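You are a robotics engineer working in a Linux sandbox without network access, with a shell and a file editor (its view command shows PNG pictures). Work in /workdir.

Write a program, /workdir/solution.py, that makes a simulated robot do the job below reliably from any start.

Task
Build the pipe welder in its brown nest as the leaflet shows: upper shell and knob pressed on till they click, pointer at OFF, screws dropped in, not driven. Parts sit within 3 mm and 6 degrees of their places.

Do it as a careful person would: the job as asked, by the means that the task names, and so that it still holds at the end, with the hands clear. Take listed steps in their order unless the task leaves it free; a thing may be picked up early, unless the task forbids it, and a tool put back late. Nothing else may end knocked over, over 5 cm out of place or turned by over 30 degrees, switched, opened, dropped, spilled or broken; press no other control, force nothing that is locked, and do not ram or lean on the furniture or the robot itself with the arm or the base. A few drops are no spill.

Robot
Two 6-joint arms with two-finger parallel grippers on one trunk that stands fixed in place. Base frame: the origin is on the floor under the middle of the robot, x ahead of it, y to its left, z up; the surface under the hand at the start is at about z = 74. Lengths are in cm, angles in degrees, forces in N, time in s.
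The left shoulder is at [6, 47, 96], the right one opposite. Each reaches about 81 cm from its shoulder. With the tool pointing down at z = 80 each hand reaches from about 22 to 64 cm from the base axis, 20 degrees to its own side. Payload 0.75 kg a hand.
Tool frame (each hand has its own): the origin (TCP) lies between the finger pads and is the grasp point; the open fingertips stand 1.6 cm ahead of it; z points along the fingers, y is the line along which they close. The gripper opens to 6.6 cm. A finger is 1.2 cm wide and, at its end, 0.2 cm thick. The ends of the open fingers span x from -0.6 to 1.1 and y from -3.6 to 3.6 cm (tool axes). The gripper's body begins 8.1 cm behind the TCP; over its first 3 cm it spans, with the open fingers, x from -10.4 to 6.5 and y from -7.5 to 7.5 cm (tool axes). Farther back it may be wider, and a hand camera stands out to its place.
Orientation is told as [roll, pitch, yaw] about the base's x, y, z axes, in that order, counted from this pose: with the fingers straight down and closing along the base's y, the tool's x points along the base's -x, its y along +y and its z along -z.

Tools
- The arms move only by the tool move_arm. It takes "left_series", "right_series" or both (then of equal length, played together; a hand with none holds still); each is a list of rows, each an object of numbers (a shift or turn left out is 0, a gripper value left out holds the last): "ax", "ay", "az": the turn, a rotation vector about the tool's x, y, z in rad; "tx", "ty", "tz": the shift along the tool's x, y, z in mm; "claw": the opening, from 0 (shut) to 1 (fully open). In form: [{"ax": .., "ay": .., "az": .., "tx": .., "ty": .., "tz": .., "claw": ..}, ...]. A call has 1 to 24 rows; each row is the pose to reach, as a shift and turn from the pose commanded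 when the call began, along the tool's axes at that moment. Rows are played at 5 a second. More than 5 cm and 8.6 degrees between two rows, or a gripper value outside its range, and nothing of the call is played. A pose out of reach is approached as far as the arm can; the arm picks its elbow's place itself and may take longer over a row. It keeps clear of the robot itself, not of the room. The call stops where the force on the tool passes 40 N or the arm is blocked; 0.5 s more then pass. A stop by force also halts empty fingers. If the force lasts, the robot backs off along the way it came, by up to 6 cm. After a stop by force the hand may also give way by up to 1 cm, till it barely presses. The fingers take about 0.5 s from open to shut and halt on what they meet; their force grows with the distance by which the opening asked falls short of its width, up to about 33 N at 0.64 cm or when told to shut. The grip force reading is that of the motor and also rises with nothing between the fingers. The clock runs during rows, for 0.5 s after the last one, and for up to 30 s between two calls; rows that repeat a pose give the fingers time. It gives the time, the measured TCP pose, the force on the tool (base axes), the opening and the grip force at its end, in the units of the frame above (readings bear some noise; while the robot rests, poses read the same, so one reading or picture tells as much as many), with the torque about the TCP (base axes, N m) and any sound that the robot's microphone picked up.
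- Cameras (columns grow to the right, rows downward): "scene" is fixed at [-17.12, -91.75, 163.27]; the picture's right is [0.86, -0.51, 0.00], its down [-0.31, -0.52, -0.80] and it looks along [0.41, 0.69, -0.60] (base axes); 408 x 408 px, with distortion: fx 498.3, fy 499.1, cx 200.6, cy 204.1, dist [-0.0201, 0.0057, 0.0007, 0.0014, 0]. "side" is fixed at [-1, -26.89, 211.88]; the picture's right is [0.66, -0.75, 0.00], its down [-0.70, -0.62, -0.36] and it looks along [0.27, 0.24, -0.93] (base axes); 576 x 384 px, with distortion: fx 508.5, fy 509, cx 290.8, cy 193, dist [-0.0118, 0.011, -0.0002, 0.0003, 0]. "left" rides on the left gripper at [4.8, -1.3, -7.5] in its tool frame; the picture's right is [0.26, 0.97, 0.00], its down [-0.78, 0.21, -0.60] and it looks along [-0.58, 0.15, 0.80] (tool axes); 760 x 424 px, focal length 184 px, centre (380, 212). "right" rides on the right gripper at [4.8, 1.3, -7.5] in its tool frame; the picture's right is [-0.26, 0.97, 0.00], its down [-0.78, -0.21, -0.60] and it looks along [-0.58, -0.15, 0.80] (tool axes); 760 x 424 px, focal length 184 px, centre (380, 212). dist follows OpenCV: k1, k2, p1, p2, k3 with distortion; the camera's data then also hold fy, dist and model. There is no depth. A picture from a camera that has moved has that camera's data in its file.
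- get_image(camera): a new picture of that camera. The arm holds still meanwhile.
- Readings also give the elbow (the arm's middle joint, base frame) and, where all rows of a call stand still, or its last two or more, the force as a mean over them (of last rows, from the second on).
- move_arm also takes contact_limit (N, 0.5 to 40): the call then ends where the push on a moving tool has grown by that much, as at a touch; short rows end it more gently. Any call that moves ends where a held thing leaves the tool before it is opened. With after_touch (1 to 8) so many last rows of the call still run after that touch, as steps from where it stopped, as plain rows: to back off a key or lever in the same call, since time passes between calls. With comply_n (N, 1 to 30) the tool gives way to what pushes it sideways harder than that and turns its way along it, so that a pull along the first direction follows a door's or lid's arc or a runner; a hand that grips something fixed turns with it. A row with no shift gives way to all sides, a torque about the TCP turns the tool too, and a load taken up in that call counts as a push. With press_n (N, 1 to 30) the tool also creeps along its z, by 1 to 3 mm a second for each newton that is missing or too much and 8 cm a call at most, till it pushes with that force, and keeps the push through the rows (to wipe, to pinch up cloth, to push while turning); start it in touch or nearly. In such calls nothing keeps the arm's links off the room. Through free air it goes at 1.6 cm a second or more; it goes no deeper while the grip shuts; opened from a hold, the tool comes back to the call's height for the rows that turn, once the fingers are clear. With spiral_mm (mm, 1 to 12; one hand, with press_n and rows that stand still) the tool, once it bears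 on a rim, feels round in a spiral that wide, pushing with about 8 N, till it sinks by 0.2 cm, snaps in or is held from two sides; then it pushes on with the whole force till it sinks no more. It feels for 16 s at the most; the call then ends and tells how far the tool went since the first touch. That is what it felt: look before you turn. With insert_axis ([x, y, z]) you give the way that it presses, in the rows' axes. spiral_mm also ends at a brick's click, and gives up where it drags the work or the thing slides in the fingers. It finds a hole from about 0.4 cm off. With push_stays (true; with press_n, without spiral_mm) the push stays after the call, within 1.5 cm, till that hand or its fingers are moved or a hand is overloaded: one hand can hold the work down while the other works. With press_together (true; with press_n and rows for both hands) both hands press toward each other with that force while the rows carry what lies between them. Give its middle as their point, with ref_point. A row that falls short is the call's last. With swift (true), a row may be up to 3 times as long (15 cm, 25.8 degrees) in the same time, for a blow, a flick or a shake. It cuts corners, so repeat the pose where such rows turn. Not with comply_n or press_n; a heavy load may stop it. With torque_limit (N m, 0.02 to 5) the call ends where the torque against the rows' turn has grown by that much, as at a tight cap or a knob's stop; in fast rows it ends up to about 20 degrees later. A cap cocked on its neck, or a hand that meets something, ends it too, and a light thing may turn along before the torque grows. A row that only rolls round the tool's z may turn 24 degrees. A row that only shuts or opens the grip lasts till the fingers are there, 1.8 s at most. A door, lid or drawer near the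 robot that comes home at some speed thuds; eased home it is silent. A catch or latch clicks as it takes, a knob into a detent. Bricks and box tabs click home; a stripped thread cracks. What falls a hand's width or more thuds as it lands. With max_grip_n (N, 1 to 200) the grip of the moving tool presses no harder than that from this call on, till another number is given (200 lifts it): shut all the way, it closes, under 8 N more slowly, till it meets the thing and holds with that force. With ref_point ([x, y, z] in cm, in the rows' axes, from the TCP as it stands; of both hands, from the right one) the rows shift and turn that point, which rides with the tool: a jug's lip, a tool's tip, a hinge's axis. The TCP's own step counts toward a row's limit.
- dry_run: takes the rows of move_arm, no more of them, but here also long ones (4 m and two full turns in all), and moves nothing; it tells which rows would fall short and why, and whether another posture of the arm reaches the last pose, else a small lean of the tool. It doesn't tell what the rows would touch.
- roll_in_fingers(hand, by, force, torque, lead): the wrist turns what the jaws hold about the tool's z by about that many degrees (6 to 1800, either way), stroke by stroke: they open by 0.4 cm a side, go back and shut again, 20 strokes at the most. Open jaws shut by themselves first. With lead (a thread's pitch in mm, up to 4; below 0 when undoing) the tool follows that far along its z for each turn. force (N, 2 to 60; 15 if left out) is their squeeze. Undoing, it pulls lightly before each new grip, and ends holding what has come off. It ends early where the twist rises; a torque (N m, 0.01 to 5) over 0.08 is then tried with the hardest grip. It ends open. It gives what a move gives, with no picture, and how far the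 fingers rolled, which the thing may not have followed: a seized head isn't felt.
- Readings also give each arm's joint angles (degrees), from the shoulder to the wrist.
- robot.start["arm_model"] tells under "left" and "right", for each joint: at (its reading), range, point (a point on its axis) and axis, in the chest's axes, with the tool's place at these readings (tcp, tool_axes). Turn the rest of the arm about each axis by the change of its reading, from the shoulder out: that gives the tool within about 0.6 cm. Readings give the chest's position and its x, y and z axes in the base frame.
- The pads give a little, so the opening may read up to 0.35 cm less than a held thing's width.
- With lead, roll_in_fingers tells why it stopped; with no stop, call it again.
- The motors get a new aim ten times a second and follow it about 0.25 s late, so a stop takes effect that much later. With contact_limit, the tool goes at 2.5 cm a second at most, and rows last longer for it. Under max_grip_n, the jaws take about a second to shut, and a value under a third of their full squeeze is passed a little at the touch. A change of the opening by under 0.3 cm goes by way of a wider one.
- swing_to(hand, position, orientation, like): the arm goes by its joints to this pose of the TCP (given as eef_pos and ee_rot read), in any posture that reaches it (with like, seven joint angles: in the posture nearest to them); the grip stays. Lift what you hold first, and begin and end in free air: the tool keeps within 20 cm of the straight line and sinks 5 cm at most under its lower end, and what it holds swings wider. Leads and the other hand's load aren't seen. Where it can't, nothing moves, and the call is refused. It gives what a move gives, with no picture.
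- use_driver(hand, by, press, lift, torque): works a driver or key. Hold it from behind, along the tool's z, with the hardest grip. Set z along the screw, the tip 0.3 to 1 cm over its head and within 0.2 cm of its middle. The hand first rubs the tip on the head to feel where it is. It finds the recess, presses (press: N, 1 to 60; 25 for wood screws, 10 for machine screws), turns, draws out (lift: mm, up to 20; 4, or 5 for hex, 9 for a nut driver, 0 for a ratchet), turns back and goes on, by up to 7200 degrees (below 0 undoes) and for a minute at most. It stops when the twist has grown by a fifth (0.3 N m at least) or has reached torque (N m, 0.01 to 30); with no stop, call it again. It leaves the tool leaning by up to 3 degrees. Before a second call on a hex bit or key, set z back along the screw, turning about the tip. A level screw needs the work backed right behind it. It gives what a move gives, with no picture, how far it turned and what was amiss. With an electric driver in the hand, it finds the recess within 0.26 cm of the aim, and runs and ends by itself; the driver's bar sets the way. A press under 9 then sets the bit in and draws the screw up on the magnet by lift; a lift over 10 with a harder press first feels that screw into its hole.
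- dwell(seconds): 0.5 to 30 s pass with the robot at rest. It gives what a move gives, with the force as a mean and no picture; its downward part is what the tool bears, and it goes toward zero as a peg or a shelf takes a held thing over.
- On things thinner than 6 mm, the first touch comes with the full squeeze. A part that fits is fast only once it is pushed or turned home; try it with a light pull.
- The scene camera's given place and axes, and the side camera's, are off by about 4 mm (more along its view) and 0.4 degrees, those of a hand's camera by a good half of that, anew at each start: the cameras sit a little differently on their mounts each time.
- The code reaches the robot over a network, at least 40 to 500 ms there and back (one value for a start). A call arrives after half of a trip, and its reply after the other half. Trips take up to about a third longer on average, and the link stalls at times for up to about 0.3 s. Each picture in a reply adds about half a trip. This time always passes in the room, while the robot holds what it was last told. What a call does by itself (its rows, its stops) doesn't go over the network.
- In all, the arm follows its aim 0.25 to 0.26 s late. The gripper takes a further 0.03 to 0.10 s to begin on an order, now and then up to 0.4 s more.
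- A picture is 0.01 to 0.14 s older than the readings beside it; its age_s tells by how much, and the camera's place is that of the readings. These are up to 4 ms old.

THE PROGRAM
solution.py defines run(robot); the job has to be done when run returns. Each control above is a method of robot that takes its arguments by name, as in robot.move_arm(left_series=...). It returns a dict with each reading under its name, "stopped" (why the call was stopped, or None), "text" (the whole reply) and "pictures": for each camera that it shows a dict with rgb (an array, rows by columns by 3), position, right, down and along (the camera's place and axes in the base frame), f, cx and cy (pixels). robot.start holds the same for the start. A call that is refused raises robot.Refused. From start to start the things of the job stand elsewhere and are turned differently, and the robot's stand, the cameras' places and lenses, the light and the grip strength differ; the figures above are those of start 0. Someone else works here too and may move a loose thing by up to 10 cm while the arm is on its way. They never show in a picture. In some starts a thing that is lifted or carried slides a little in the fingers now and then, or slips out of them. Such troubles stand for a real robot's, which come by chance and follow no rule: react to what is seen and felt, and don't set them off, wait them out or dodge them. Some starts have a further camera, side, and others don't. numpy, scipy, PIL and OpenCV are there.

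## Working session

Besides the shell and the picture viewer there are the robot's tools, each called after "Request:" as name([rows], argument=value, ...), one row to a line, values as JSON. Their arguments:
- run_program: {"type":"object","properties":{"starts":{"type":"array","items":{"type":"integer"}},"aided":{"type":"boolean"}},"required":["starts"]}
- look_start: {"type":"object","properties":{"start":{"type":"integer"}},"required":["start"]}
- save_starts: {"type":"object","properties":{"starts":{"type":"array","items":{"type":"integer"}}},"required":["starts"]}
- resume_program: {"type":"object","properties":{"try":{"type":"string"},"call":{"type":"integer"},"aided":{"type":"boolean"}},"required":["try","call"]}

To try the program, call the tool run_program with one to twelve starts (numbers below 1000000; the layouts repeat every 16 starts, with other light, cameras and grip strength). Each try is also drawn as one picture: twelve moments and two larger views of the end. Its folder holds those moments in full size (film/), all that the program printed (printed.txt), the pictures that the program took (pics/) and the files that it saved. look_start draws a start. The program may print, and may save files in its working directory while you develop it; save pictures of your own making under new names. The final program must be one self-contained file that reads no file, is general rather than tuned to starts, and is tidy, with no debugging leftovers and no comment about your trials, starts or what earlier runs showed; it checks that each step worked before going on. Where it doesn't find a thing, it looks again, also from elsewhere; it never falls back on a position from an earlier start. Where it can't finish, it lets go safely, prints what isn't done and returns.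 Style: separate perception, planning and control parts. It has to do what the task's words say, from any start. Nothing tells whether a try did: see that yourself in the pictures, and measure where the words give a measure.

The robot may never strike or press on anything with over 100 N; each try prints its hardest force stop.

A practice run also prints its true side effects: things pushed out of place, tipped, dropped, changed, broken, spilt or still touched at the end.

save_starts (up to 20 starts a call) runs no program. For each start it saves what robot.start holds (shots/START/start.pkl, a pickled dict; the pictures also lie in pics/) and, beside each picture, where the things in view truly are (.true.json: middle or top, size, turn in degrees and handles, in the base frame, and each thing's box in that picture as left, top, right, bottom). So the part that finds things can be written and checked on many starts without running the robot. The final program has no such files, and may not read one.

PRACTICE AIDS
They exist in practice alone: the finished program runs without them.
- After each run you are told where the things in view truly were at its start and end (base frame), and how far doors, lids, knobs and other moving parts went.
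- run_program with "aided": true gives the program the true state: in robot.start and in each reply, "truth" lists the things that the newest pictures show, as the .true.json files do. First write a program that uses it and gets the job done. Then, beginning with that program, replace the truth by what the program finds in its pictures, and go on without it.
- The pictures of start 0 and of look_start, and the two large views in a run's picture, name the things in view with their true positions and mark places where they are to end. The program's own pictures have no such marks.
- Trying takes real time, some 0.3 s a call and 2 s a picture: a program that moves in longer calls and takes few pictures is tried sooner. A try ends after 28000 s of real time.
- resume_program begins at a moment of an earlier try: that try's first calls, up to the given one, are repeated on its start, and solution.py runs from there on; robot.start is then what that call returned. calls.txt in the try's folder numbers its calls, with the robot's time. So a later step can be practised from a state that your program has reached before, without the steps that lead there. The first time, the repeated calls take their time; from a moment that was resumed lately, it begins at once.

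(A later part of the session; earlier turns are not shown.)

```bash
cd /workdir; cat src/j_work.py
```

```text
# ======================================================================================
# The job: handling the parts
# ======================================================================================

SCREW_GAP = 0.25
HARDEST_PRESS = 13.0


class Load:
    """A part in a hand. held is its pose in the tool's frame, goal the pose that it is to take."""

    def __init__(self, name, move, held, asked):
        self.name, self.kind, self.move, self.arm = name, KINDS[name], move, move.arm
        self.held, self.support, self.pitch = held, 0.0, 0.0
        self.goal, self.twist, self.views = move.goal, pose(), []
        self.least_gap = max(self.arm.gap - 0.4, (self.arm.gap + asked) / 2)

    def is_held(self):
        return self.arm.gap > self.least_gap

    def place(self):
        return self.arm.tool @ self.held

    def miss(self):
        return apply(self.goal, self.kind.nose) - apply(self.place(), self.kind.nose)

    def height(self):
        return -self.miss()[2]

    def entered(self):
        return self.height() < (0.3 if self.name == "heater unit" else self.kind.entry - 0.22)

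    def tool_at(self, height):
        """The tool's pose that holds the part at a height over its goal."""
        return shifted(self.goal, height * UP) @ inverse(self.held)

    def lower(self, height, force):
        """Goes down to a height over the goal, or till the part bears on something with a force."""
        for step in range(12):
            way = self.height() - height
            if way < 0.04 or self.arm.force[2] > force:
                break
            self.arm.sink(min(way + 0.05, 0.4), 0.14)


class Worker:
    """Picks the parts up and sets them in."""

    def __init__(self, lookout):
        self.lookout, self.scene, self.arms = lookout, lookout.scene, lookout.arms
        self.load, self.upset = None, False

    def find_held(self, load, view, doubt=1.0):
        """Refines the pose in the tool's frame of the part that the hand holds, which may have slid or turned."""
        if not load.is_held():
            raise Mishap("the %s slipped out" % load.name)
        if load.kind.screw:
            load.views = load.views[-1:] + [view]
            if len(load.views) == 2:
                sight = ScrewSight(load.views, view.tool @ load.held)
                load.held = inverse(view.tool) @ sight.pose(0.2, view.tool[:3, 1])
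                note("screw", load.arm.gap, sight.head, sight.head_contrast, sight.end, sight.end_contrast, lean_of(load.place()), screw=sight)
            return
        hidden, view.hidden = view.hidden, view.bare

        def fit_from(pitch, doubt, reaches):
            start = view.tool @ pitched(load.held, pitch)
            prior = belief(np.array([0.12, 0.03, 0.12]) * doubt, np.array([1.5, 3, 1.5]) * doubt, view.tool)
            return Fit([view], load.kind.shape, start, carried(prior, start[:3, 3] - apply(view.tool, TIP)), None,
                       reaches, 3.0 if load.kind.big else 2.0)

        fit = fit_from(load.pitch, doubt, (6, 4, 3, 2))
        if fit.support < max(0.88 * load.support, 0.3):
            other = max((fit_from(pitch, 2.0, (9, 6, 4, 3, 2)) for pitch in (0, -7, 7, -16, 16, -28, 28)),
                        key=lambda found: found.support)
            fit = other if other.support > 1.05 * fit.support else fit
        view.hidden = hidden
        found = inverse(view.tool) @ fit.place
        note("held", load.name, "%.2f" % fit.support, fit.count, difference(load.held, found), fit=fit)
        if load.name == "heater unit" and load.support:
            load.pitch = float(np.degrees(difference(load.held, found)[4]))
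        load.held, load.support = pitched(found, -load.pitch), fit.support

    def pick(self, name, move):
        """Takes a part up."""
        arm, grasp, scene, kind, lookout = move.arm, move.grasp, self.scene, KINDS[name], self.lookout
        lookout.use(arm)
        scene.places[name] = move.start
        tool, gap = grasp.twisted(move.start, move.twist) @ grasp.hand, grasp.gap(move.twist)
        rise = apply(move.start, kind.skin)[:, 2].max() - apply(tool, finger_points(gap))[:, 2].min() + 0.8
        arm.travel(shifted(tool, rise * UP), max(gap, 2.5), CRUISE)
        view = lookout.look(arm)
        doubt, tipping = (0.06 if scene.at_home(name) else 0.2), (0.7 if lean_of(move.start) < 3 else 3.0)
        fit = lookout.measure(name, view, [doubt, doubt, 0.04 * tipping], [tipping, tipping, 12 * doubt])
        if not scene.at_home(name) and lookout.shows(name, view, fit.place) < 0.1 and fit.support < 0.35:
            raise Mishap("the %s isn't where it was" % name)
        scene.places[name] = fit.place
        tool = arm.tool @ inverse(view.tool) @ grasp.twisted(fit.place, move.twist) @ grasp.hand
        miss = arm.home_in(tool, across=0.08 if kind.screw else 0.12, tries=4, gap=gap)
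        held = inverse(arm.tool) @ tool @ inverse(grasp.hand)
        held = shifted(inverse(grasp.hand), (apply(held, apply(grasp.hand, TIP)) - TIP) * [1, 0, 1])
        asked = SCREW_GAP if kind.screw else 0.0
        arm.set_gap(asked)
        note("grip", name, miss, arm.gap, arm.reply[arm.side + "_grip_force"])
        if not max(grasp.width - 0.45, asked + 0.05) < arm.gap < grasp.width + 0.3:
            arm.set_gap(gap)
            arm.rise(rise)
            raise Mishap("the fingers missed the %s" % name)
        load = self.load = Load(name, move, held, asked)
        arm.rise(3.5)
        self.find_held(load, lookout.look(arm, load))

    def carry(self, load, height):
        """Brings a load over its goal."""
        hanging = apply(load.arm.tool, TIP)[2] - apply(load.place(), load.kind.skin)[:, 2].min()
        load.arm.travel(self.reachable(load, height), None, CRUISE + hanging)
        self.sight(load)

    def reachable(self, load, height):
        """The tool's pose at a height over the goal, if the part hasn't turned too far in the fingers for that."""
        tool, judge = load.tool_at(0), Judge(self.scene.relief([load.name]))
        turned = angle_between(load.held, inverse(load.move.grasp.hand))
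        if not load.arm.chain.reaches(load.arm.chain.forward(load.arm.calibration.joints(tool)), 0.3) or turned > 4 and (
                judge.relief.room(apply(tool, BODY_POINTS), 0.2) < 0 or judge.fingers_room(tool, load.arm.gap, 0.0) < -0.5):
            raise Mishap("the %s has turned in the fingers" % load.name)
        return load.tool_at(height)

    def sight(self, load):
        """Measures the load and its goal in one picture."""
        arm, scene = load.arm, self.scene
        view = self.lookout.look(arm, load)
        goal = load.move.goal
        if load.move.to_seat and scene.seated:
            self.lookout.find_shell(view)
            goal = scene.seat(load.name) @ load.twist
        self.find_held(load, view, 0.5)
        load.goal = arm.tool @ inverse(view.tool) @ goal

    def set_down(self, load):
        """Stands a load on the bench."""
        self.carry(load, 1.5)
        load.arm.glide(self.reachable(load, 0.5), step=0.6)
        load.lower(-0.06, 5.0)
        place = load.place()
        self.scene.places[load.name] = shifted(place, (load.move.goal[2, 3] - place[2, 3]) * UP)
        self.let_go(load, OPENING)

    def let_go(self, load, opening):
        arm, gap = load.arm, min(load.move.grasp.width + opening, FULL_GAP)
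        top = apply(load.place(), load.kind.skin)[:, 2].max()
        self.load = None
        arm.set_gap(gap)
        arm.rise(top - apply(arm.tool, finger_points(gap))[:, 2].min() + 1.0)

    def try_entry(self, load, attempt):
        """Lands a load on its seat's rim and feels for the way in. Tells whether it went in."""
        arm, kind = load.arm, load.kind
        across = unit(self.reachable(load, 0)[:3, 1] * [1, 1, 0])
        along = np.cross(UP, across) * (-1) ** attempt
        landing = load.goal
        if kind.slant:
            landing = nudged(landing, np.r_[0.1 * along + 0.05 * UP, np.radians(kind.slant) * np.cross(along, UP)])
        if kind.screw:
            landing = shifted(landing, along * min(0.06 * (attempt // 2 % 4), 0.15))
        arm.home_in(shifted(landing, (kind.entry + 0.2) * UP) @ inverse(load.held), apply(load.held, kind.nose),
                    0.06 if kind.screw else 0.08, 0.15, 3)
        trace = [state(load)]
        if load.name == "heater unit":
            load.lower(0.12, 5.0)
        else:
            arm.sink(load.height() - kind.entry + (0.08 if kind.slant else 0.18))
        trace += ["land", state(load)]
        if not kind.slant and not load.entered() and arm.force[2] < 4:
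            arm.sink(0.15)
            trace += [state(load)]
        if not kind.slant and not kind.screw and not load.entered():
            toward = unit(load.miss() * [1, 1, 0])
            arm.sweep(*[toward * reach for reach in (0.2, 0.35, 0.35, 0, 0)])
            trace += ["sweep", state(load)]
        if not kind.screw and not load.entered():
            miss = load.miss() * [1, 1, 0]
            middle, end = miss @ across, miss @ along - 0.24
            arm.sweep(*[across * (middle + side) + along * reach for side, reach in zip(
                [0.3, 0.3, -0.3, -0.3] * 3, np.linspace(end + 0.42, end, 12))], miss - 0.1 * along, miss - 0.1 * UP)
            trace += ["raster", state(load)]
        if not load.entered() and arm.force[2] < 4.5:
            arm.sink(0.15)
            trace += [state(load)]
        note("TRY", load.name, "IN" if load.entered() else "no", *trace)
        return load.entered()

    def is_in_hole(self, load):
        """Checks with a look that a screw goes down its hole, and not past the shell."""
        view, kind = self.lookout.look(load.arm, load), load.kind
        place, hole = view.tool @ load.held, apply(self.scene.seat(load.name), kind.entry * UP)
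        sunk = hole[2] - place[2, 3]
        sight = ScrewSight([view], place, sunk)
        across, along = sight.end + sight.axes @ (apply(place, sunk * UP) - hole)
        note("hole", across, along, sight.end_contrast, state(load), screw=sight)
        return abs(across) < 0.3 and along > -0.5

    def push_home(self, load):
        """Takes a load that has entered down to where it can be let go. Tells whether it got there."""
        kind, heard = load.kind, len(load.arm.sounds)
        if kind.screw:
            load.lower(kind.entry - 0.5, 5.0)
            if not self.is_in_hole(load):
                return False
        else:
            self.find_held(load, self.lookout.look(load.arm, load))
        nose = apply(load.arm.tool @ pitched(load.held, load.pitch), kind.nose) - apply(load.goal, kind.nose)
        note("in", state(load), lean_of(load.place()), nose)
        if not load.entered() or lean_of(load.place()) > kind.slant + 3 or nose[2] > load.height() + 0.3:
            return False
        load.lower(kind.drop, 7.0)
        if load.name == "pointer knob" and load.height() < 0.35 and len(load.arm.sounds) == heard:
            load.lower(-0.3, 9.0)
        note("down", state(load))
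        return load.height() < kind.drop + 0.25 and length(load.miss()[:2]) < 0.33

    def insert(self, load):
        """Brings a load into its seat and lets it go."""
        arm, kind = load.arm, load.kind
        load.twist = inverse(self.scene.seat(load.name)) @ load.goal
        self.carry(load, kind.entry + 1.2)
        for attempt in range(24 if kind.screw else 6 if kind.big else 12):
            if self.try_entry(load, attempt) and self.push_home(load):
                self.scene.places[load.name] = self.scene.seat(load.name) @ load.twist
                self.let_go(load, 0.7 if kind.big or kind.screw else LETTING_GO)
                return
            arm.rise(kind.entry + 0.7 - load.height())
            if kind.screw:
                load.views = [self.lookout.look(arm, load)]
                arm.rise(1.0)
            self.sight(load)
        raise Mishap("the %s doesn't go in" % load.name)

    def is_seated(self, name, arm):
        """Checks with a look whether a part that was let go sits in its seat."""
        scene, kind = self.scene, KINDS[name]
        arm.set_gap(max(arm.gap, min(arm.gap + 1.5, 4.0)))
        view, seat = self.lookout.look(arm), scene.places[name]
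        fit = self.lookout.measure(name, view, [0.1, 0.1, 0.15], [2.0, 2.0, 3.0])
        self.lookout.shows(name, view, fit.place)
        scene.places[name] = fit.place
        return length(apply(fit.place, kind.middle) - apply(seat, kind.middle)) < 0.45 and angle_between(fit.place, seat) < 10

    def catches(self):
        """How many catches hold, going by the sounds."""
        return self.lookout.sounds.count("snap") - self.lookout.sounds.count("pop")

    def press(self, name, button):
        """Presses on a point of a seated part with shut fingertips, till it clicks or the press is hard."""
        point = apply(self.scene.seat(name), button)
        choice = Judge(self.scene.relief()).pressing(self.arms, point + 0.3 * UP)
        if choice is None:
            return
        arm, tool = choice
        self.lookout.use(arm)
        arm.travel(shifted(tool, 1.5 * UP), 0, CRUISE)
        view, before = self.lookout.look(arm), self.catches()
        arm.home_in(arm.tool @ inverse(view.tool) @ shifted(tool, 0.2 * UP), across=0.15, along=0.2, tries=2)
        for step in range(10):
            arm.sink(0.2)
            note("press", apply(arm.tool, TIP) - point, arm.force, arm.sounds)
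            if arm.force[2] > HARDEST_PRESS or self.catches() != before:
                break
        arm.rise(2.5)

    def latch(self):
        """Presses the seated parts that have a catch until each has clicked. Tells whether they all hold."""
        names = [name for name in self.scene.seated if KINDS[name].buttons]
        for name in names[::-1]:
            for button in KINDS[name].buttons:
                if self.catches() < len(names):
                    self.press(name, button)
        return self.catches() >= len(names)

    def recover(self):
        """Gets the hand clear after a mishap, and stands what it still holds on the bench."""
        load, arm = self.load, self.lookout.active
        if load is not None:
            self.scene.places[load.name] = load.place()
        arm.rise(max(1.0, CRUISE - 1 - apply(arm.tool, TIP)[2]))
        if load is not None and load.is_held():
            load.move = Planner(self.scene, [arm], load.name).put_back(load.move, load.held)
            load.goal = load.move.goal
            arm.travel(load.tool_at(2.0), None, CRUISE + 2)
            arm.glide(load.tool_at(0.6), step=0.6)
            load.lower(-0.1, 5.0)
            self.scene.places[load.name] = load.place()
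            self.let_go(load, OPENING)
        self.load, self.upset = None, False

    def place(self, name):
        """Makes one move with a part. Tells whether it then sits in its seat."""
        move = Planner(self.scene, self.arms, name).next_move()
        if move is None:
            raise Mishap("no hand can take the %s as it lies" % name)
        note("PLAN", name, move.arm.side, move.grasp.width, move.grasp.lean, move.twist, move.to_seat, move.cost)
        self.pick(name, move)
        if not move.to_seat:
            self.set_down(self.load)
            return False
        self.insert(self.load)
        return self.is_seated(name, move.arm)

    def install(self, name):
        """Does one part's step of the leaflet. Tells whether that worked."""
        for attempt in range(9):
            note("ATTEMPT", name, attempt, snapshot=(self, name))
            try:
                if self.upset:
                    self.recover()
                if name not in self.scene.seated:
                    if not self.lookout.locate(name):
                        return False
                    if not self.place(name):
                        continue
                    self.scene.seat_part(name)
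                if self.latch():
                    return True
                if KINDS[name].buttons:
                    self.scene.seated.remove(name)
            except Mishap as mishap:
                note("MISHAP", str(mishap))
                self.upset = True
        return False

    def withdraw(self):
        """Lets go of what is held and takes both hands away."""
        for attempt in range(4):
            try:
                if self.upset:
                    self.recover()
                for arm in self.arms:
                    self.lookout.park(arm)
                return
            except Mishap:
                self.upset = True


def pitched(held, degrees):
    """A held part's pose after it has turned about the line between the fingertips."""
    return pose(TIP) @ turn("y", degrees) @ pose(-TIP) @ held
```

```bash
cd /workdir; cat src/h_plan.py src/k_run.py
```

```text
# ======================================================================================
# Planning: grasps, and ways to bring a part to its seat
# ======================================================================================


def finger_points(gap):
    """Points on the fingers, in the tool's frame."""
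    points = []
    for rise in np.r_[np.arange(0, 2.5, 0.2), np.arange(2.5, 7.1, 0.75)]:
        inner, outer = gap / 2 + 0.102 * rise, gap / 2 + 0.2 + 0.43 * min(rise, 5.6)
        xs = np.linspace(-0.13 - 0.365 * rise, 0.84 + (0.2 if rise < 5 else 0.3) * rise, 5 + int(rise))
        points += [(x, sign * y, TIP_Z - rise) for x in xs for y in (inner, outer) for sign in (-1, 1)]
    return np.array(points)


BODY_POINTS = np.array([(x, y, z) for z in (-8.1, -11.1, -15.0) for x, half in (
    (-10.4, 3.0), (-8.0, 3.0), (-5.5, 3.0), (-3.0, 7.5), (0.0, 7.5), (3.0, 7.5), (4.8, 3.5), (6.5, 3.5))
                        for y in np.linspace(-half, half, 7)])
BODY_GUARD = np.array([(9.1, 0, -9), (-6, 0, -9)] + [(x, side * y, -9) for side in (-1, 1)
                                                     for x, y in ((0, 10.7), (7, 7.5), (-4.5, 7.5))])
STAND_EDGE = 15.2
BENCH_EDGE = -19.0
LEANS = (0, 8, -8, 16, -16, 24, -24, 32, -32, 40, -38, 46, -44, 52)
OPENING, LETTING_GO = 0.9, 0.36
DETOUR = 20.0


class Grasp:
    """A way to hold a part: hand is the tool's pose in the part's frame."""

    def __init__(self, cost, point, yaw, width, lean, back, spare):
        self.cost, self.point, self.width, self.lean, self.spare = cost, np.array(point, float), width, lean, spare
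        self.hand = pose(point) @ turn("z", yaw - 90) @ DOWN @ turn("y", -lean) @ pose(-TIP - back * UP)

    def gap(self, twist=0.0):
        """The opening with which the fingers come down."""
        return min(self.width + OPENING + abs(twist) / 40, FULL_GAP)

    def twisted(self, place, twist):
        """The pose into which the closing fingers turn a part."""
        pivot = apply(place, self.point)
        return pose(pivot) @ turn("z", twist) @ pose(-pivot) @ place


def grasps_of(kind, upright=True):
    leans = LEANS if upright else LEANS + (90, -90, 70, -70, 110, -110, 136, -136, 128, -128, 142, -142)
    if kind.screw and upright:
        leans = [lean for lean in leans if lean >= 0]
    return [Grasp(3 * rank + 12 * back, point, yaw + flip, width, lean, back - kind.depth, rank >= len(kind.grips))
            for rank, (point, yaw, width) in enumerate(kind.grips + kind.spare) for flip in (0, 180) for lean in leans
            for back in ((0,) if upright else (0, 0.2, 0.35))]


def tool_lean(tool):
    return 180 - lean_of(tool)


class Judge:
    """Rates poses of a hand among the things on the bench. Lower is better; None means impossible."""

    def __init__(self, relief):
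        self.relief = relief
        self._fingers = {}

    def fingers_room(self, tool, gap, margin):
        gap = round(gap, 1)
        if gap not in self._fingers:
            self._fingers[gap] = finger_points(gap)
        return self.relief.room(apply(tool, self._fingers[gap]), margin)

    def reach(self, arm, tool, lift):
        chain = arm.chain
        if chain.stretch(tool) < -4:
            return None
        for height in (lift, 0):
            joints = arm.calibration.joints(shifted(tool, height * UP))
            read = chain.forward(joints)
            if not chain.reaches(read, 0.7) or apply(read, BODY_GUARD)[:, 0].min() < STAND_EDGE:
                return None
        return (4 * max(0.0, 2.5 - chain.stretch(read)) + 1.5 * max(0.0, joints[1] - 65)
                + 0.2 * max(0.0, abs(joints[5]) - 140) + 0.5 * max(0.0, 30 - joints[4]))

    def hand(self, arm, tool, gap, lift, sink=0.0):
        """sink: how much higher than planned the hand may let go."""
        if tool[2, 2] > -0.56 or abs(tool[2, 1]) > 0.45:
            return None
        cost = self.reach(arm, tool, lift)
        if cost is None or self.relief.room(apply(tool, BODY_POINTS), 0.6) < 0.3:
            return None
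        for margin, penalty in ((0.4, 0), (0.2, 4), (0.1, 10), (0.0, 25)):
            if self.fingers_room(tool, gap, margin) + sink > 0.02:
                return cost + penalty + 40 * abs(tool[2, 1])
        return None

    def best(self, arm, hand, places, gap, lift, lean_cost, sink=0.0):
        """The cost and the best of some poses of a part that look alike."""
        rated = []
        for place in places:
            tool = place @ hand
            cost = self.hand(arm, tool, gap, lift, sink)
            if cost is not None:
                spun = abs(arm.chain.solve(tool)[5])
                rated.append((cost + lean_cost * tool_lean(tool) + 0.01 * spun, place))
        return min(rated, key=lambda item: item[0]) if rated else (None, None)

    def vantage(self, arm, point, distance, slope, spun, gap):
        """A free pose from which the camera has a point in view; slope tells how obliquely."""
        bearing = arm.chain.bearing(point)
        options = itertools.product(range(-20, 57, 4), range(-90, 91, 15), (0, 3, 6), (0, 2, 4, 6))
        for lean, swivel, farther, outward in sorted(options, key=lambda item: np.abs(item) @ (0.1, 0.05, 0.7, 0.7)):
            tool = turn("z", bearing) @ turn("y", -lean) @ turn("z", spun + swivel) @ DOWN
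            aim = [4.8 - slope * (distance + farther), 0, distance + farther - 7.5]
            tool = shifted(tool, point + [outward, 0, 0] - apply(tool, aim))
            cost = self.reach(arm, tool, 0)
            if cost is not None and cost < 3 and self.relief.room(apply(tool, BODY_POINTS), 1.5) > 1.5 and \
                    self.fingers_room(tool, gap, 1.0) > 1:
                return tool
        return None

    def pressing(self, arms, point):
        """The arm and the pose with which shut fingertips best press on a point, or None."""
        rated = []
        for arm, lean in itertools.product(arms, LEANS[:9]):
            hand = Grasp(0, (0, 0, 0.5 * abs(np.sin(np.radians(lean)))), 0, 0, lean, 0, False).hand
            cost, place = self.best(arm, hand, [flat_pose(*point, yaw) for yaw in range(0, 360, 20)], 0, 3.0, 0.5, 0.2)
            if cost is not None:
                rated.append((cost, arm, place @ hand))
        return min(rated, key=lambda item: item[0])[1:] if rated else None


class Move:
    """One pick and place: the arm, the grasp, and the part's pose before and after.

    twist: how far the closing fingers turn the part.
    """

    def __init__(self, cost, arm, grasp, start, twist, goal=None, to_seat=False):
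        self.cost, self.arm, self.grasp, self.start, self.twist = cost, arm, grasp, start, twist
        self.goal, self.to_seat = goal, to_seat

    def ending(self, cost, goal, to_seat):
        return Move(self.cost + cost, self.arm, self.grasp, self.start, self.twist, goal, to_seat)


def cheapest(moves):
    return min((move for move in moves if move is not None), key=lambda move: move.cost, default=None)


class Planner:
    """Finds the next move for a part: straight to its seat, or to a free spot from which that is easier."""

    def __init__(self, scene, arms, name):
        self.scene, self.arms, self.name, self.kind = scene, arms, name, KINDS[name]
        self.judge = Judge(scene.relief(without=[name]))
        self.place = scene.places[name]
        self.grasps = grasps_of(self.kind, lean_of(self.place) < 45)
        seats = [scene.seat(name) @ twist for twist in self.kind.alike()]
        self.endings = []
        for arm, grasp in itertools.product(arms, self.grasps):
            cost, goal = self.judge.best(arm, grasp.hand, seats, grasp.width + LETTING_GO, self.kind.entry + 1.5, 0.35,
                                         min(0.3, self.kind.entry / 2))
            if cost is not None and not grasp.spare:
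                self.endings.append((cost, arm, grasp, goal))
        self.endings.sort(key=lambda item: item[0] + item[2].cost)

    def pick(self, arm, grasp, place, twists=(0,)):
        for twist in twists:
            starts = [place @ alike for alike in self.kind.alike()]
            turned = [grasp.twisted(start, twist) for start in starts] if twist else starts
            cost, best = self.judge.best(arm, grasp.hand, turned, grasp.gap(twist), 3.0, 0.2)
            if cost is not None:
                start = next(start for start, other in zip(starts, turned) if other is best)
                return Move(cost + grasp.cost + abs(twist), arm, grasp, start, twist)
        return None

    def picks(self, place, count, twists=(0,)):
        moves = [self.pick(arm, grasp, place, twists) for arm, grasp in itertools.product(self.arms, self.grasps)]
        return sorted(filter(None, moves), key=lambda move: move.cost)[:count]

    def put(self, picks, spots):
        """The best move that sets the part down in one of some poses."""
        rated = [(pick, self.judge.best(pick.arm, pick.grasp.hand, spots, pick.grasp.gap(), 3.0, 0.2)) for pick in picks]
        return cheapest(pick.ending(cost + DETOUR, spot, False) for pick, (cost, spot) in rated if cost is not None)

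    def direct(self, place):
        best = None
        for cost, arm, grasp, goal in self.endings:
            if best is not None and cost + grasp.cost >= best.cost:
                break
            pick = self.pick(arm, grasp, place)
            best = cheapest([best, pick and pick.ending(cost, goal, True)])
        return best

    def free_spots(self, side, near):
        """Poses of the part on one of its sides, on level ground with room round them, nearest to a point first."""
        kind, relief = self.kind, self.judge.relief
        side = shifted(side, -apply(side, kind.middle) * [1, 1, 0] - apply(side, kind.skin)[:, 2].min() * UP)
        body = np.unique(np.round(apply(side, kind.skin) * [2, 2, 0]) / 2, axis=0)
        base = body * (0.6 if kind.big else 2.0)
        grid = np.array(list(itertools.product(np.arange(-36, 39, 2.0), np.arange(-15, 12, 2.0), [0.0])))
        grid[:, 2] = relief.height(apply(self.scene.station, grid), 0.0)[0]
        for x, y, level in grid[np.argsort(np.linalg.norm(apply(self.scene.station, grid) - near, axis=1))]:
            for yaw in range(0, 360, 30) if level < 1.1 else ():
                spot = flat_pose(x, y, level, yaw)
                points, spot = apply(spot, body), self.scene.station @ spot
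                if points[:, 1].min() > BENCH_EDGE + 1 and points[:, 0].max() < 40 and \
                        relief.room(apply(spot, body), 0.8 if kind.big else 1.8) > -0.1 and \
                        relief.height(apply(spot, base), 0.0)[0].min() > level - 0.1:
                    yield spot @ side

    def detour(self, to_beat, twists=(0,)):
        """The best move to an upright pose from which the part can go to its seat."""
        picks = self.picks(self.place, None, twists)
        picks = [pick for pick in picks if abs(pick.grasp.lean) < 56][:14]
        if not picks or not self.endings:
            return None
        best, floor = None, DETOUR + picks[0].cost + self.endings[0][0]
        for count, spot in enumerate(self.free_spots(pose(), self.place[:3, 3]) if floor < to_beat else ()):
            way = 0.05 * length(spot[:3, 3] - self.place[:3, 3]) + 0.01 * count
            if floor + way + 2 >= to_beat:
                break
            move = self.put(picks, [spot])
            onward = self.direct(spot) if move is not None and move.cost + way < to_beat else None
            if onward is not None and move.cost + onward.cost + way < to_beat:
                best, to_beat = move, move.cost + onward.cost + way
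        return best

    def turn_round(self):
        """A move that lays a fallen part so that it can then be stood up."""
        picks = self.picks(self.place, 30)
        sides = [side for side, _ in self.kind.sides()[1:-1]]
        if lean_of(self.place) < 135:
            sides = [min(sides, key=lambda side: length(side[2, :3] - self.place[2, :3]))]
        if self.kind.turns == ROUND:
            sides = [side @ alike for side in sides for alike in self.kind.alike()[::2]]
        standing = [grasp for grasp in self.grasps if 36 < abs(grasp.lean) < 56]
        for side in sides if picks else ():
            handy = picks[0].arm.chain.shoulder * [1, 0.6, 0] + [32, 0, BENCH_Z]
            for spot in itertools.islice(self.free_spots(side, handy), 240):
                move = self.put(picks, [spot])
                if move is not None:
                    onward = filter(None, (self.pick(move.arm, grasp, spot) for grasp in standing))
                    upright = [shifted(turn("z", yaw), apply(spot, self.kind.middle) * [1, 1, 0]
                                       + apply(spot, self.kind.skin)[:, 2].min() * UP) for yaw in range(0, 360, 30)]
                    if self.put(list(onward), upright):
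                        return move
        return None

    def put_back(self, move, held):
        """A move that stands a held part on the bench, with the hand turned as it was meant to be if need be."""
        for hand in (inverse(held), move.grasp.hand):
            for spot in itertools.islice(self.free_spots(pose(), self.place[:3, 3]), 600):
                if self.judge.hand(move.arm, spot @ hand, move.grasp.gap(), 3.0) is not None:
                    return Move(0, move.arm, move.grasp, self.place, 0, spot @ hand @ held)
        return Move(0, move.arm, move.grasp, self.place, 0, move.start @ move.grasp.hand @ held)

    def next_move(self):
        if lean_of(self.place) > 45:
            return self.detour(np.inf) or self.turn_round()
        direct = self.direct(self.place)
        return self.detour(np.inf if direct is None else direct.cost) or direct or self.detour(np.inf, (14, -14, 28, -28))


def run(robot):
    lookout = Lookout(robot)
    try:
        lookout.prepare()
    except Mishap as mishap:
        print("Nothing is built:", mishap)
        return
    worker, steps = Worker(lookout), list(KINDS)
    while steps and worker.install(steps[0]):
        steps.pop(0)
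    worker.withdraw()
    print("Not done: " + ", ".join(steps) if steps else "The pipe welder is built.")
```

```bash
cd /workdir; cat src/i_look.py src/dc_screw.py
```

```text
# ======================================================================================
# The job: looking round
# ======================================================================================

CRUISE = BENCH_Z + 8.0
PARKED = {"left": flat_pose(28, 45, 100, -5) @ DOWN, "right": flat_pose(28, -45, 100, 5) @ DOWN}
OUTER_SIDE = {"left": -1, "right": 1}
ROUNDS = {"left": [(-12, -11), (-27, -11), (-42, -11), (-42, 3), (-28, 10), (-13, 8)],
          "right": [(5, -11), (20, -11), (35, -11), (35, 3), (20, 3), (4, 3), (4, 15), (19, 16), (35, 15), (31, 26)]}
LOOK_ALIKE = ["lamp keeper", "rocker switch", "mains inlet", "pointer knob"]


class Lookout:
    """Takes the hands' cameras round, and keeps the scene up to date."""

    def __init__(self, robot):
        self.robot, self.sounds = robot, []
        self.arms = [Arm(robot, side, self.sounds) for side in ("left", "right")]
        self.scene, self.active = None, None

    def use(self, arm):
        """Parks the other arm."""
        for other in self.arms:
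            if other is not arm and self.active is not arm:
                self.park(other)
        self.active = arm

    def park(self, arm):
        if length((arm.tool - PARKED[arm.side])[:3, 3]) > 4:
            arm.travel(PARKED[arm.side], cruise=CRUISE + 3)

    def look(self, arm, load=None):
        """A view from a hand's camera, placed by the station."""
        picture, view = arm.look()
        if load is None and arm.camera.mount_views < 4 and arm.gap > 1:
            arm.camera.learn_mount(picture, arm.gap)
            view = arm.camera.view(picture, arm.gap)
        view.bare = view.hidden
        if load is not None:
            view.cover(load.kind.shape.moved(view.tool @ load.held), 5)
        scene = self.scene
        others = join([BENCH_TOP.moved(scene.station)] + scene.solids([load.name] if load else []))
        fit = arm.camera.locate(view, STATION, scene.station, others)
        view.placed = fit.support > 0.4
        note("look", arm.side, "%.2f" % fit.support, fit.count, difference(arm.calibration.tool(view.joints), view.tool))
        return view

    def visit(self, arm, point, distance, slope=0.14, spun=0.0, gap=FULL_GAP):
        """A list with the view of a point from a distance; it is empty if the arm can't get there."""
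        tool = Judge(self.scene.relief()).vantage(arm, point, distance, slope, spun, gap)
        if tool is None:
            return []
        self.use(arm)
        arm.travel(tool, gap, CRUISE)
        return [self.look(arm)]

    def find_station(self):
        """Finds the station with the fixed cameras, or else with those of the hands."""
        pictures = self.robot.start["pictures"]
        fixed = [camera for camera in pictures if camera not in OUTER_SIDE]
        station, match = find_station([pictures[camera] for camera in fixed])
        if match < 0.25:
            for arm in self.arms:
                self.park(arm)
            station, match = find_station([self.robot.get_image(camera=camera)["pictures"][camera] for camera in pictures])
        if match < 0.15:
            raise Mishap("the nest isn't in sight")
        self.scene = Scene(station)

    def calibrate(self, arm):
        """Shows a hand's camera the station from several sides."""
        side = OUTER_SIDE[arm.side]
        arm.camera.learn_mount(self.robot.start["pictures"][arm.side], arm.gap)
        for attempt in range(3):
            views = []
            for x, y, distance, spun, gap in ((9, 0, 28, 0, FULL_GAP), (9, -2, 21, 50, 4), (18, 0, 18, -50, 2.5),
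                                              (9, 2, 17, -100 * side, 1.5)):
                point = apply(self.scene.station, [side * x, y - 3 * attempt, 1])
                views += self.visit(arm, point, distance, spun=spun + 20 * attempt, gap=gap)
            if sum(view.placed for view in views) >= 3:
                return views
            arm.calibration.forget()
        raise Mishap("the %s camera doesn't make out the station" % arm.side)

    def make_round(self, arm, points):
        return [view for x, y in points
                for view in self.visit(arm, apply(self.scene.station, [x, y, 1]), 21, spun=25 * OUTER_SIDE[arm.side])]

    def prepare(self):
        """Finds the station, the leaflet and the parts."""
        self.find_station()
        views = []
        for arm in self.arms:
            views += self.calibrate(arm) + self.make_round(arm, ROUNDS[arm.side][:6])
        self.scene.leaflet = find_leaflet(views, self.scene.station)
        views += self.make_round(self.arms[1], ROUNDS["right"][6:])
        self.take_stock(views, self.scene.loose())

    def take_stock(self, views, names, near=None, reach=0.0):
        found = Stock(self.scene, views, names).take(names, near, reach) if views else {}
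        for name, finding in found.items():
            note("found", name, "sc %.1f q %.2f sup %.2f" % (finding.score, finding.quality, finding.fit.support), apply(inverse(self.scene.station), apply(finding.place, KINDS[name].middle)), "yaw %.0f lean %.0f" % (yaw_of(finding.place), lean_of(finding.place)), fit=finding.fit)
            self.scene.places[name] = finding.place
        return found

    def arms_near(self, point):
        """Both arms, the handier one first."""
        return sorted(self.arms, key=lambda arm: length(point - arm.chain.shoulder) - 8 * (arm is self.active))

    def inspect(self, name):
        """Looks closely at where a part was last seen. Tells whether it is there."""
        scene, kind, point = self.scene, KINDS[name], self.scene.middle(name)
        views = []
        for arm in self.arms_near(point):
            for spun in () if views else sorted((-45, 45), key=lambda angle: abs(angle - arm.joints[5])):
                views += self.visit(arm, point, 19 if kind.big else 14, 0.3 if kind.big else 0.5, spun)
        names = [other for other in LOOK_ALIKE if other in scene.loose()] if name in LOOK_ALIKE else [name]
        stock = Stock(scene, views, names)
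        found = stock.assign(names, point, 0.6 * kind.radius + 1) if views else {}
        for other, finding in found.items():
            note("close", other, "sc %.1f q %.2f sup %.2f" % (finding.score, finding.quality, finding.fit.support), difference(scene.places.get(other, pose()), finding.place), "lean %.0f" % lean_of(finding.place), fit=finding.fit)
            scene.places[other] = finding.place
        return name in found

    def search(self, name, near):
        """Looks for a part round a point, then all over the bench. Tells whether it was found."""
        scene = self.scene
        scene.places.pop(name, None)
        if near is not None:
            x, y, _ = apply(inverse(scene.station), near)
            points = [(x, y)] + [(np.clip(x + dx, -48, 40), np.clip(y + dy, -13, 26)) for dx, dy in circle(0, 0, 8, 4)]
            views = self.make_round(self.arms_near(near)[0], points)
            names = [other for other in scene.loose()
                     if other not in scene.places or length(scene.middle(other) - near) < 16]
            if name in self.take_stock(views, names, near, 16):
                return True
        views = [view for arm in self.arms for view in self.make_round(arm, ROUNDS[arm.side])]
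        return name in self.take_stock(views, scene.loose())

    def locate(self, name):
        """Makes sure of a part's pose. Tells whether it was found."""
        scene = self.scene
        for attempt in range(3):
            if scene.at_home(name) or name in scene.places and self.inspect(name):
                return True
            near = scene.middle(name) if name in scene.places and attempt == 0 else None
            if attempt == 2 or not self.search(name, near):
                return False

    def measure(self, name, view, shift, turning):
        """The fit of a part near where it is thought to be, give or take a shift and a turn."""
        kind, scene = KINDS[name], self.scene
        place, middle = scene.places[name], scene.middle(name)
        prior = carried(belief(shift, turning), place[:3, 3] - middle)
        reach = int(np.clip(np.max(shift) * 25, 4, 10))
        fit = Fit([view], kind.shape, place, prior, scene.backdrop([name], middle), (reach, max(3, reach // 2), 3, 2),
                  3.0 if kind.big else 2.0)
        note("measure", name, "%.2f" % fit.support, fit.count, difference(place, fit.place), fit=fit)
        return fit

    def shows(self, name, view, place):
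        """How well a view's colours bear out a part in a pose, from -1 to 1."""
        kind, scene = KINDS[name], self.scene
        ground = Relief(scene.station, [(BENCH_TOP + STATION).moved(scene.station)] + scene.solids([name]))
        middle = apply(place, kind.middle)
        explained, area = Patch(Evidence(view, ground), middle, 1.6 * kind.radius).scores(
            kind.shape.moved(place), np.zeros((1, 3)), scene.backdrop([name], middle), 1500)
        note("shows", name, "%.2f of %.1f" % (explained[0] / max(area, 0.1), area))
        return explained[0] / max(area, 0.1)

    def find_shell(self, view):
        """Refines the place of what is built so far, by the shell that shows most."""
        name = "upper shell" if "upper shell" in self.scene.seated else "lower shell"
        fit = self.measure(name, view, [0.08, 0.08, 0.04], [0.15, 0.15, 0.5])
        if fit.support > 0.3:
            self.scene.seat_part(name, fit.place)


class RodSight:
    """A thin held part in some pictures. The fingers hide most of its edges, so it is found by its two ends,
    which stay put in the pictures while the ground moves.

    head and end tell how far its upper and lower ends lie from where they are expected, across the picture
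    and up along the part. place is its expected pose in the last view.
    """

    STEP = 0.025
    HEAD = PIVOT = np.array([0.0, 0.0, 2.56])

    def __init__(self, views, place):
        self.views, self.place = views, place
        ray = unit(apply(place, self.HEAD / 2) - views[-1].eye)
        across = unit(np.cross(place[:3, 2], ray))
        self.axes = np.array([across, np.cross(ray, across)])
        self.slant = float(place[:3, 2] @ self.axes[1])
        self.head, self.end = np.zeros((2, 2))
        self.head_noise = self.end_noise = 1.0

    def _colours(self, point, offsets):
        pixels = self.views[-1].project(apply(self.place, point) + offsets @ self.axes)
        return np.array([view.colours(pixels) for view in self.views])

    def pose(self, doubt, closing):
        """The part's likeliest pose, if its tip may have swung by so much since it was last measured."""
        pivot = apply(self.place, self.PIVOT)
        information = belief(0.06, np.degrees(doubt / self.PIVOT[2])) + np.outer(*[np.r_[closing, 0, 0, 0] / 0.02] * 2)
        pull = np.zeros(6)
        for point, offset, noise in ((self.HEAD, self.head, self.head_noise), (np.zeros(3), self.end, self.end_noise)):
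            rows = np.c_[self.axes, np.cross(apply(self.place, point) - pivot, self.axes)] / noise
            information, pull = information + rows.T @ rows, pull + rows.T @ offset / noise
        return nudged(self.place @ pose(self.PIVOT), np.linalg.solve(information, pull)) @ pose(-self.PIVOT)


class ScrewSight(RodSight):
    """A held screw. It mirrors what is round it, so only its shape tells. sunk: how much of it a hole hides."""

    def __init__(self, views, place, sunk=0.0):
        super().__init__(views, place)
        self.head, contrast = self._find_head()
        self.head_noise = 0.012 / np.clip(contrast, 0.01, 0.3)
        self.end, contrast = self._find_end(sunk)
        self.end_noise = 0.004 / np.clip(contrast, 0.01, 0.12)

    def _find_head(self):
        """The head shows as a dark oval, with light above it and on both sides of the shank."""
        size = np.array([0.29, 0.29 * np.sqrt(1 - self.slant ** 2) + 0.11 * self.slant])
        rim = np.array([about_z(np.radians(angle))[:2, 0] * size for angle in (70, 90, 110, 230, 310)])
        rises = np.arange(-0.3, 0.31, self.STEP)
        shifts = np.c_[0 * rises, rises][:, None]
        inside, outside = (np.log(self._colours(self.HEAD, shifts + rim + grow * unit(rim)).mean(3) + 25)
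                           for grow in (-0.07, 0.07))
        scores = np.clip(outside - inside, -0.6, 0.6).mean((0, 2)) - 2 * rises ** 2
        return shifts[scores.argmax(), 0], float(scores.max())

    def _find_end(self, sunk):
        """The shank shows as a band that is unlike what lies to either side of it."""
        span = (self.HEAD[2] - sunk) * self.slant + self.head[1]
        rises, sides = np.arange(max(span - 0.6, 0.1), -1.0, -self.STEP), np.arange(-0.7, 0.71, self.STEP)
        middles = np.stack(np.broadcast_arrays(sides[:, None] * (1 - rises / max(span, 0.7)), rises), -1)
        left, *inner, right = (self._colours(sunk * UP, middles + [side, 0]) for side in (-0.23, -0.09, 0, 0.09, 0.23))
        between = right - left
        shares = np.clip(np.sum((inner - left) * between, -1) / (np.sum(between ** 2, -1) + 1), 0, 1)
        unlike = np.linalg.norm(inner - left - shares[..., None] * between, axis=-1)
        band = np.sqrt(unlike / (np.linalg.norm(left + right, axis=-1) / 2 + 40)).mean(0).min(0)
        level = np.maximum(0.16, 0.62 * np.percentile(band[:, rises > 0], 40, axis=1).max())
        sums = np.cumsum(np.tanh(2.5 * (band / level - 1)) + 0.3 * (band / level - 1), 1) * self.STEP
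        scores = sums - 0.4 * (rises - self.head[1]) ** 2 - 0.2 * sides[:, None] ** 2
        side, end = np.unravel_index(scores.argmax(), scores.shape)
        return middles[side, end], float(band[side, max(end - 12, 0):end + 1].mean() - band[side, end:end + 12].mean())


class StemSight(RodSight):
    """A held indicator. Its ends are where its hue stops."""

    HEAD, PIVOT = np.array([0.0, 0.0, 2.8]), np.array([0.0, 0.0, 1.95])

    def __init__(self, views, place, kind):
        super().__init__(views, place)
        extent = (apply(place, kind.shape.corners()) - apply(place, self.PIVOT)) @ self.axes[1]
        rises = np.arange(extent.min() - 1.0, extent.max() + 0.6, self.STEP)
        offsets = np.stack(np.broadcast_arrays(np.array([-0.12, 0, 0.12])[:, None], rises), -1)
        colours, channel = self._colours(self.PIVOT, offsets), int(np.argmax(kind.colours[0]))
        hue = (colours[..., channel] - np.delete(colours, channel, -1).max(-1)) / (colours.sum(-1) + 40)
        hue = hue.max(1).min(0)
        own = np.median(hue[np.abs(rises) < 0.2])
        if own > 0.06:
            votes = np.clip(hue / own - 0.55, -0.25, 0.25) * self.STEP
            sums = np.cumsum(votes)
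            self.head = np.array([0, rises[(sums - 0.1 * (rises - extent.max()) ** 2).argmax()] - extent.max()])
            self.end = np.array([0, rises[(sums + 0.05 * (rises - extent.min()) ** 2).argmin()] - extent.min()])
            self.head_noise, self.end_noise = 0.06, 0.08
```

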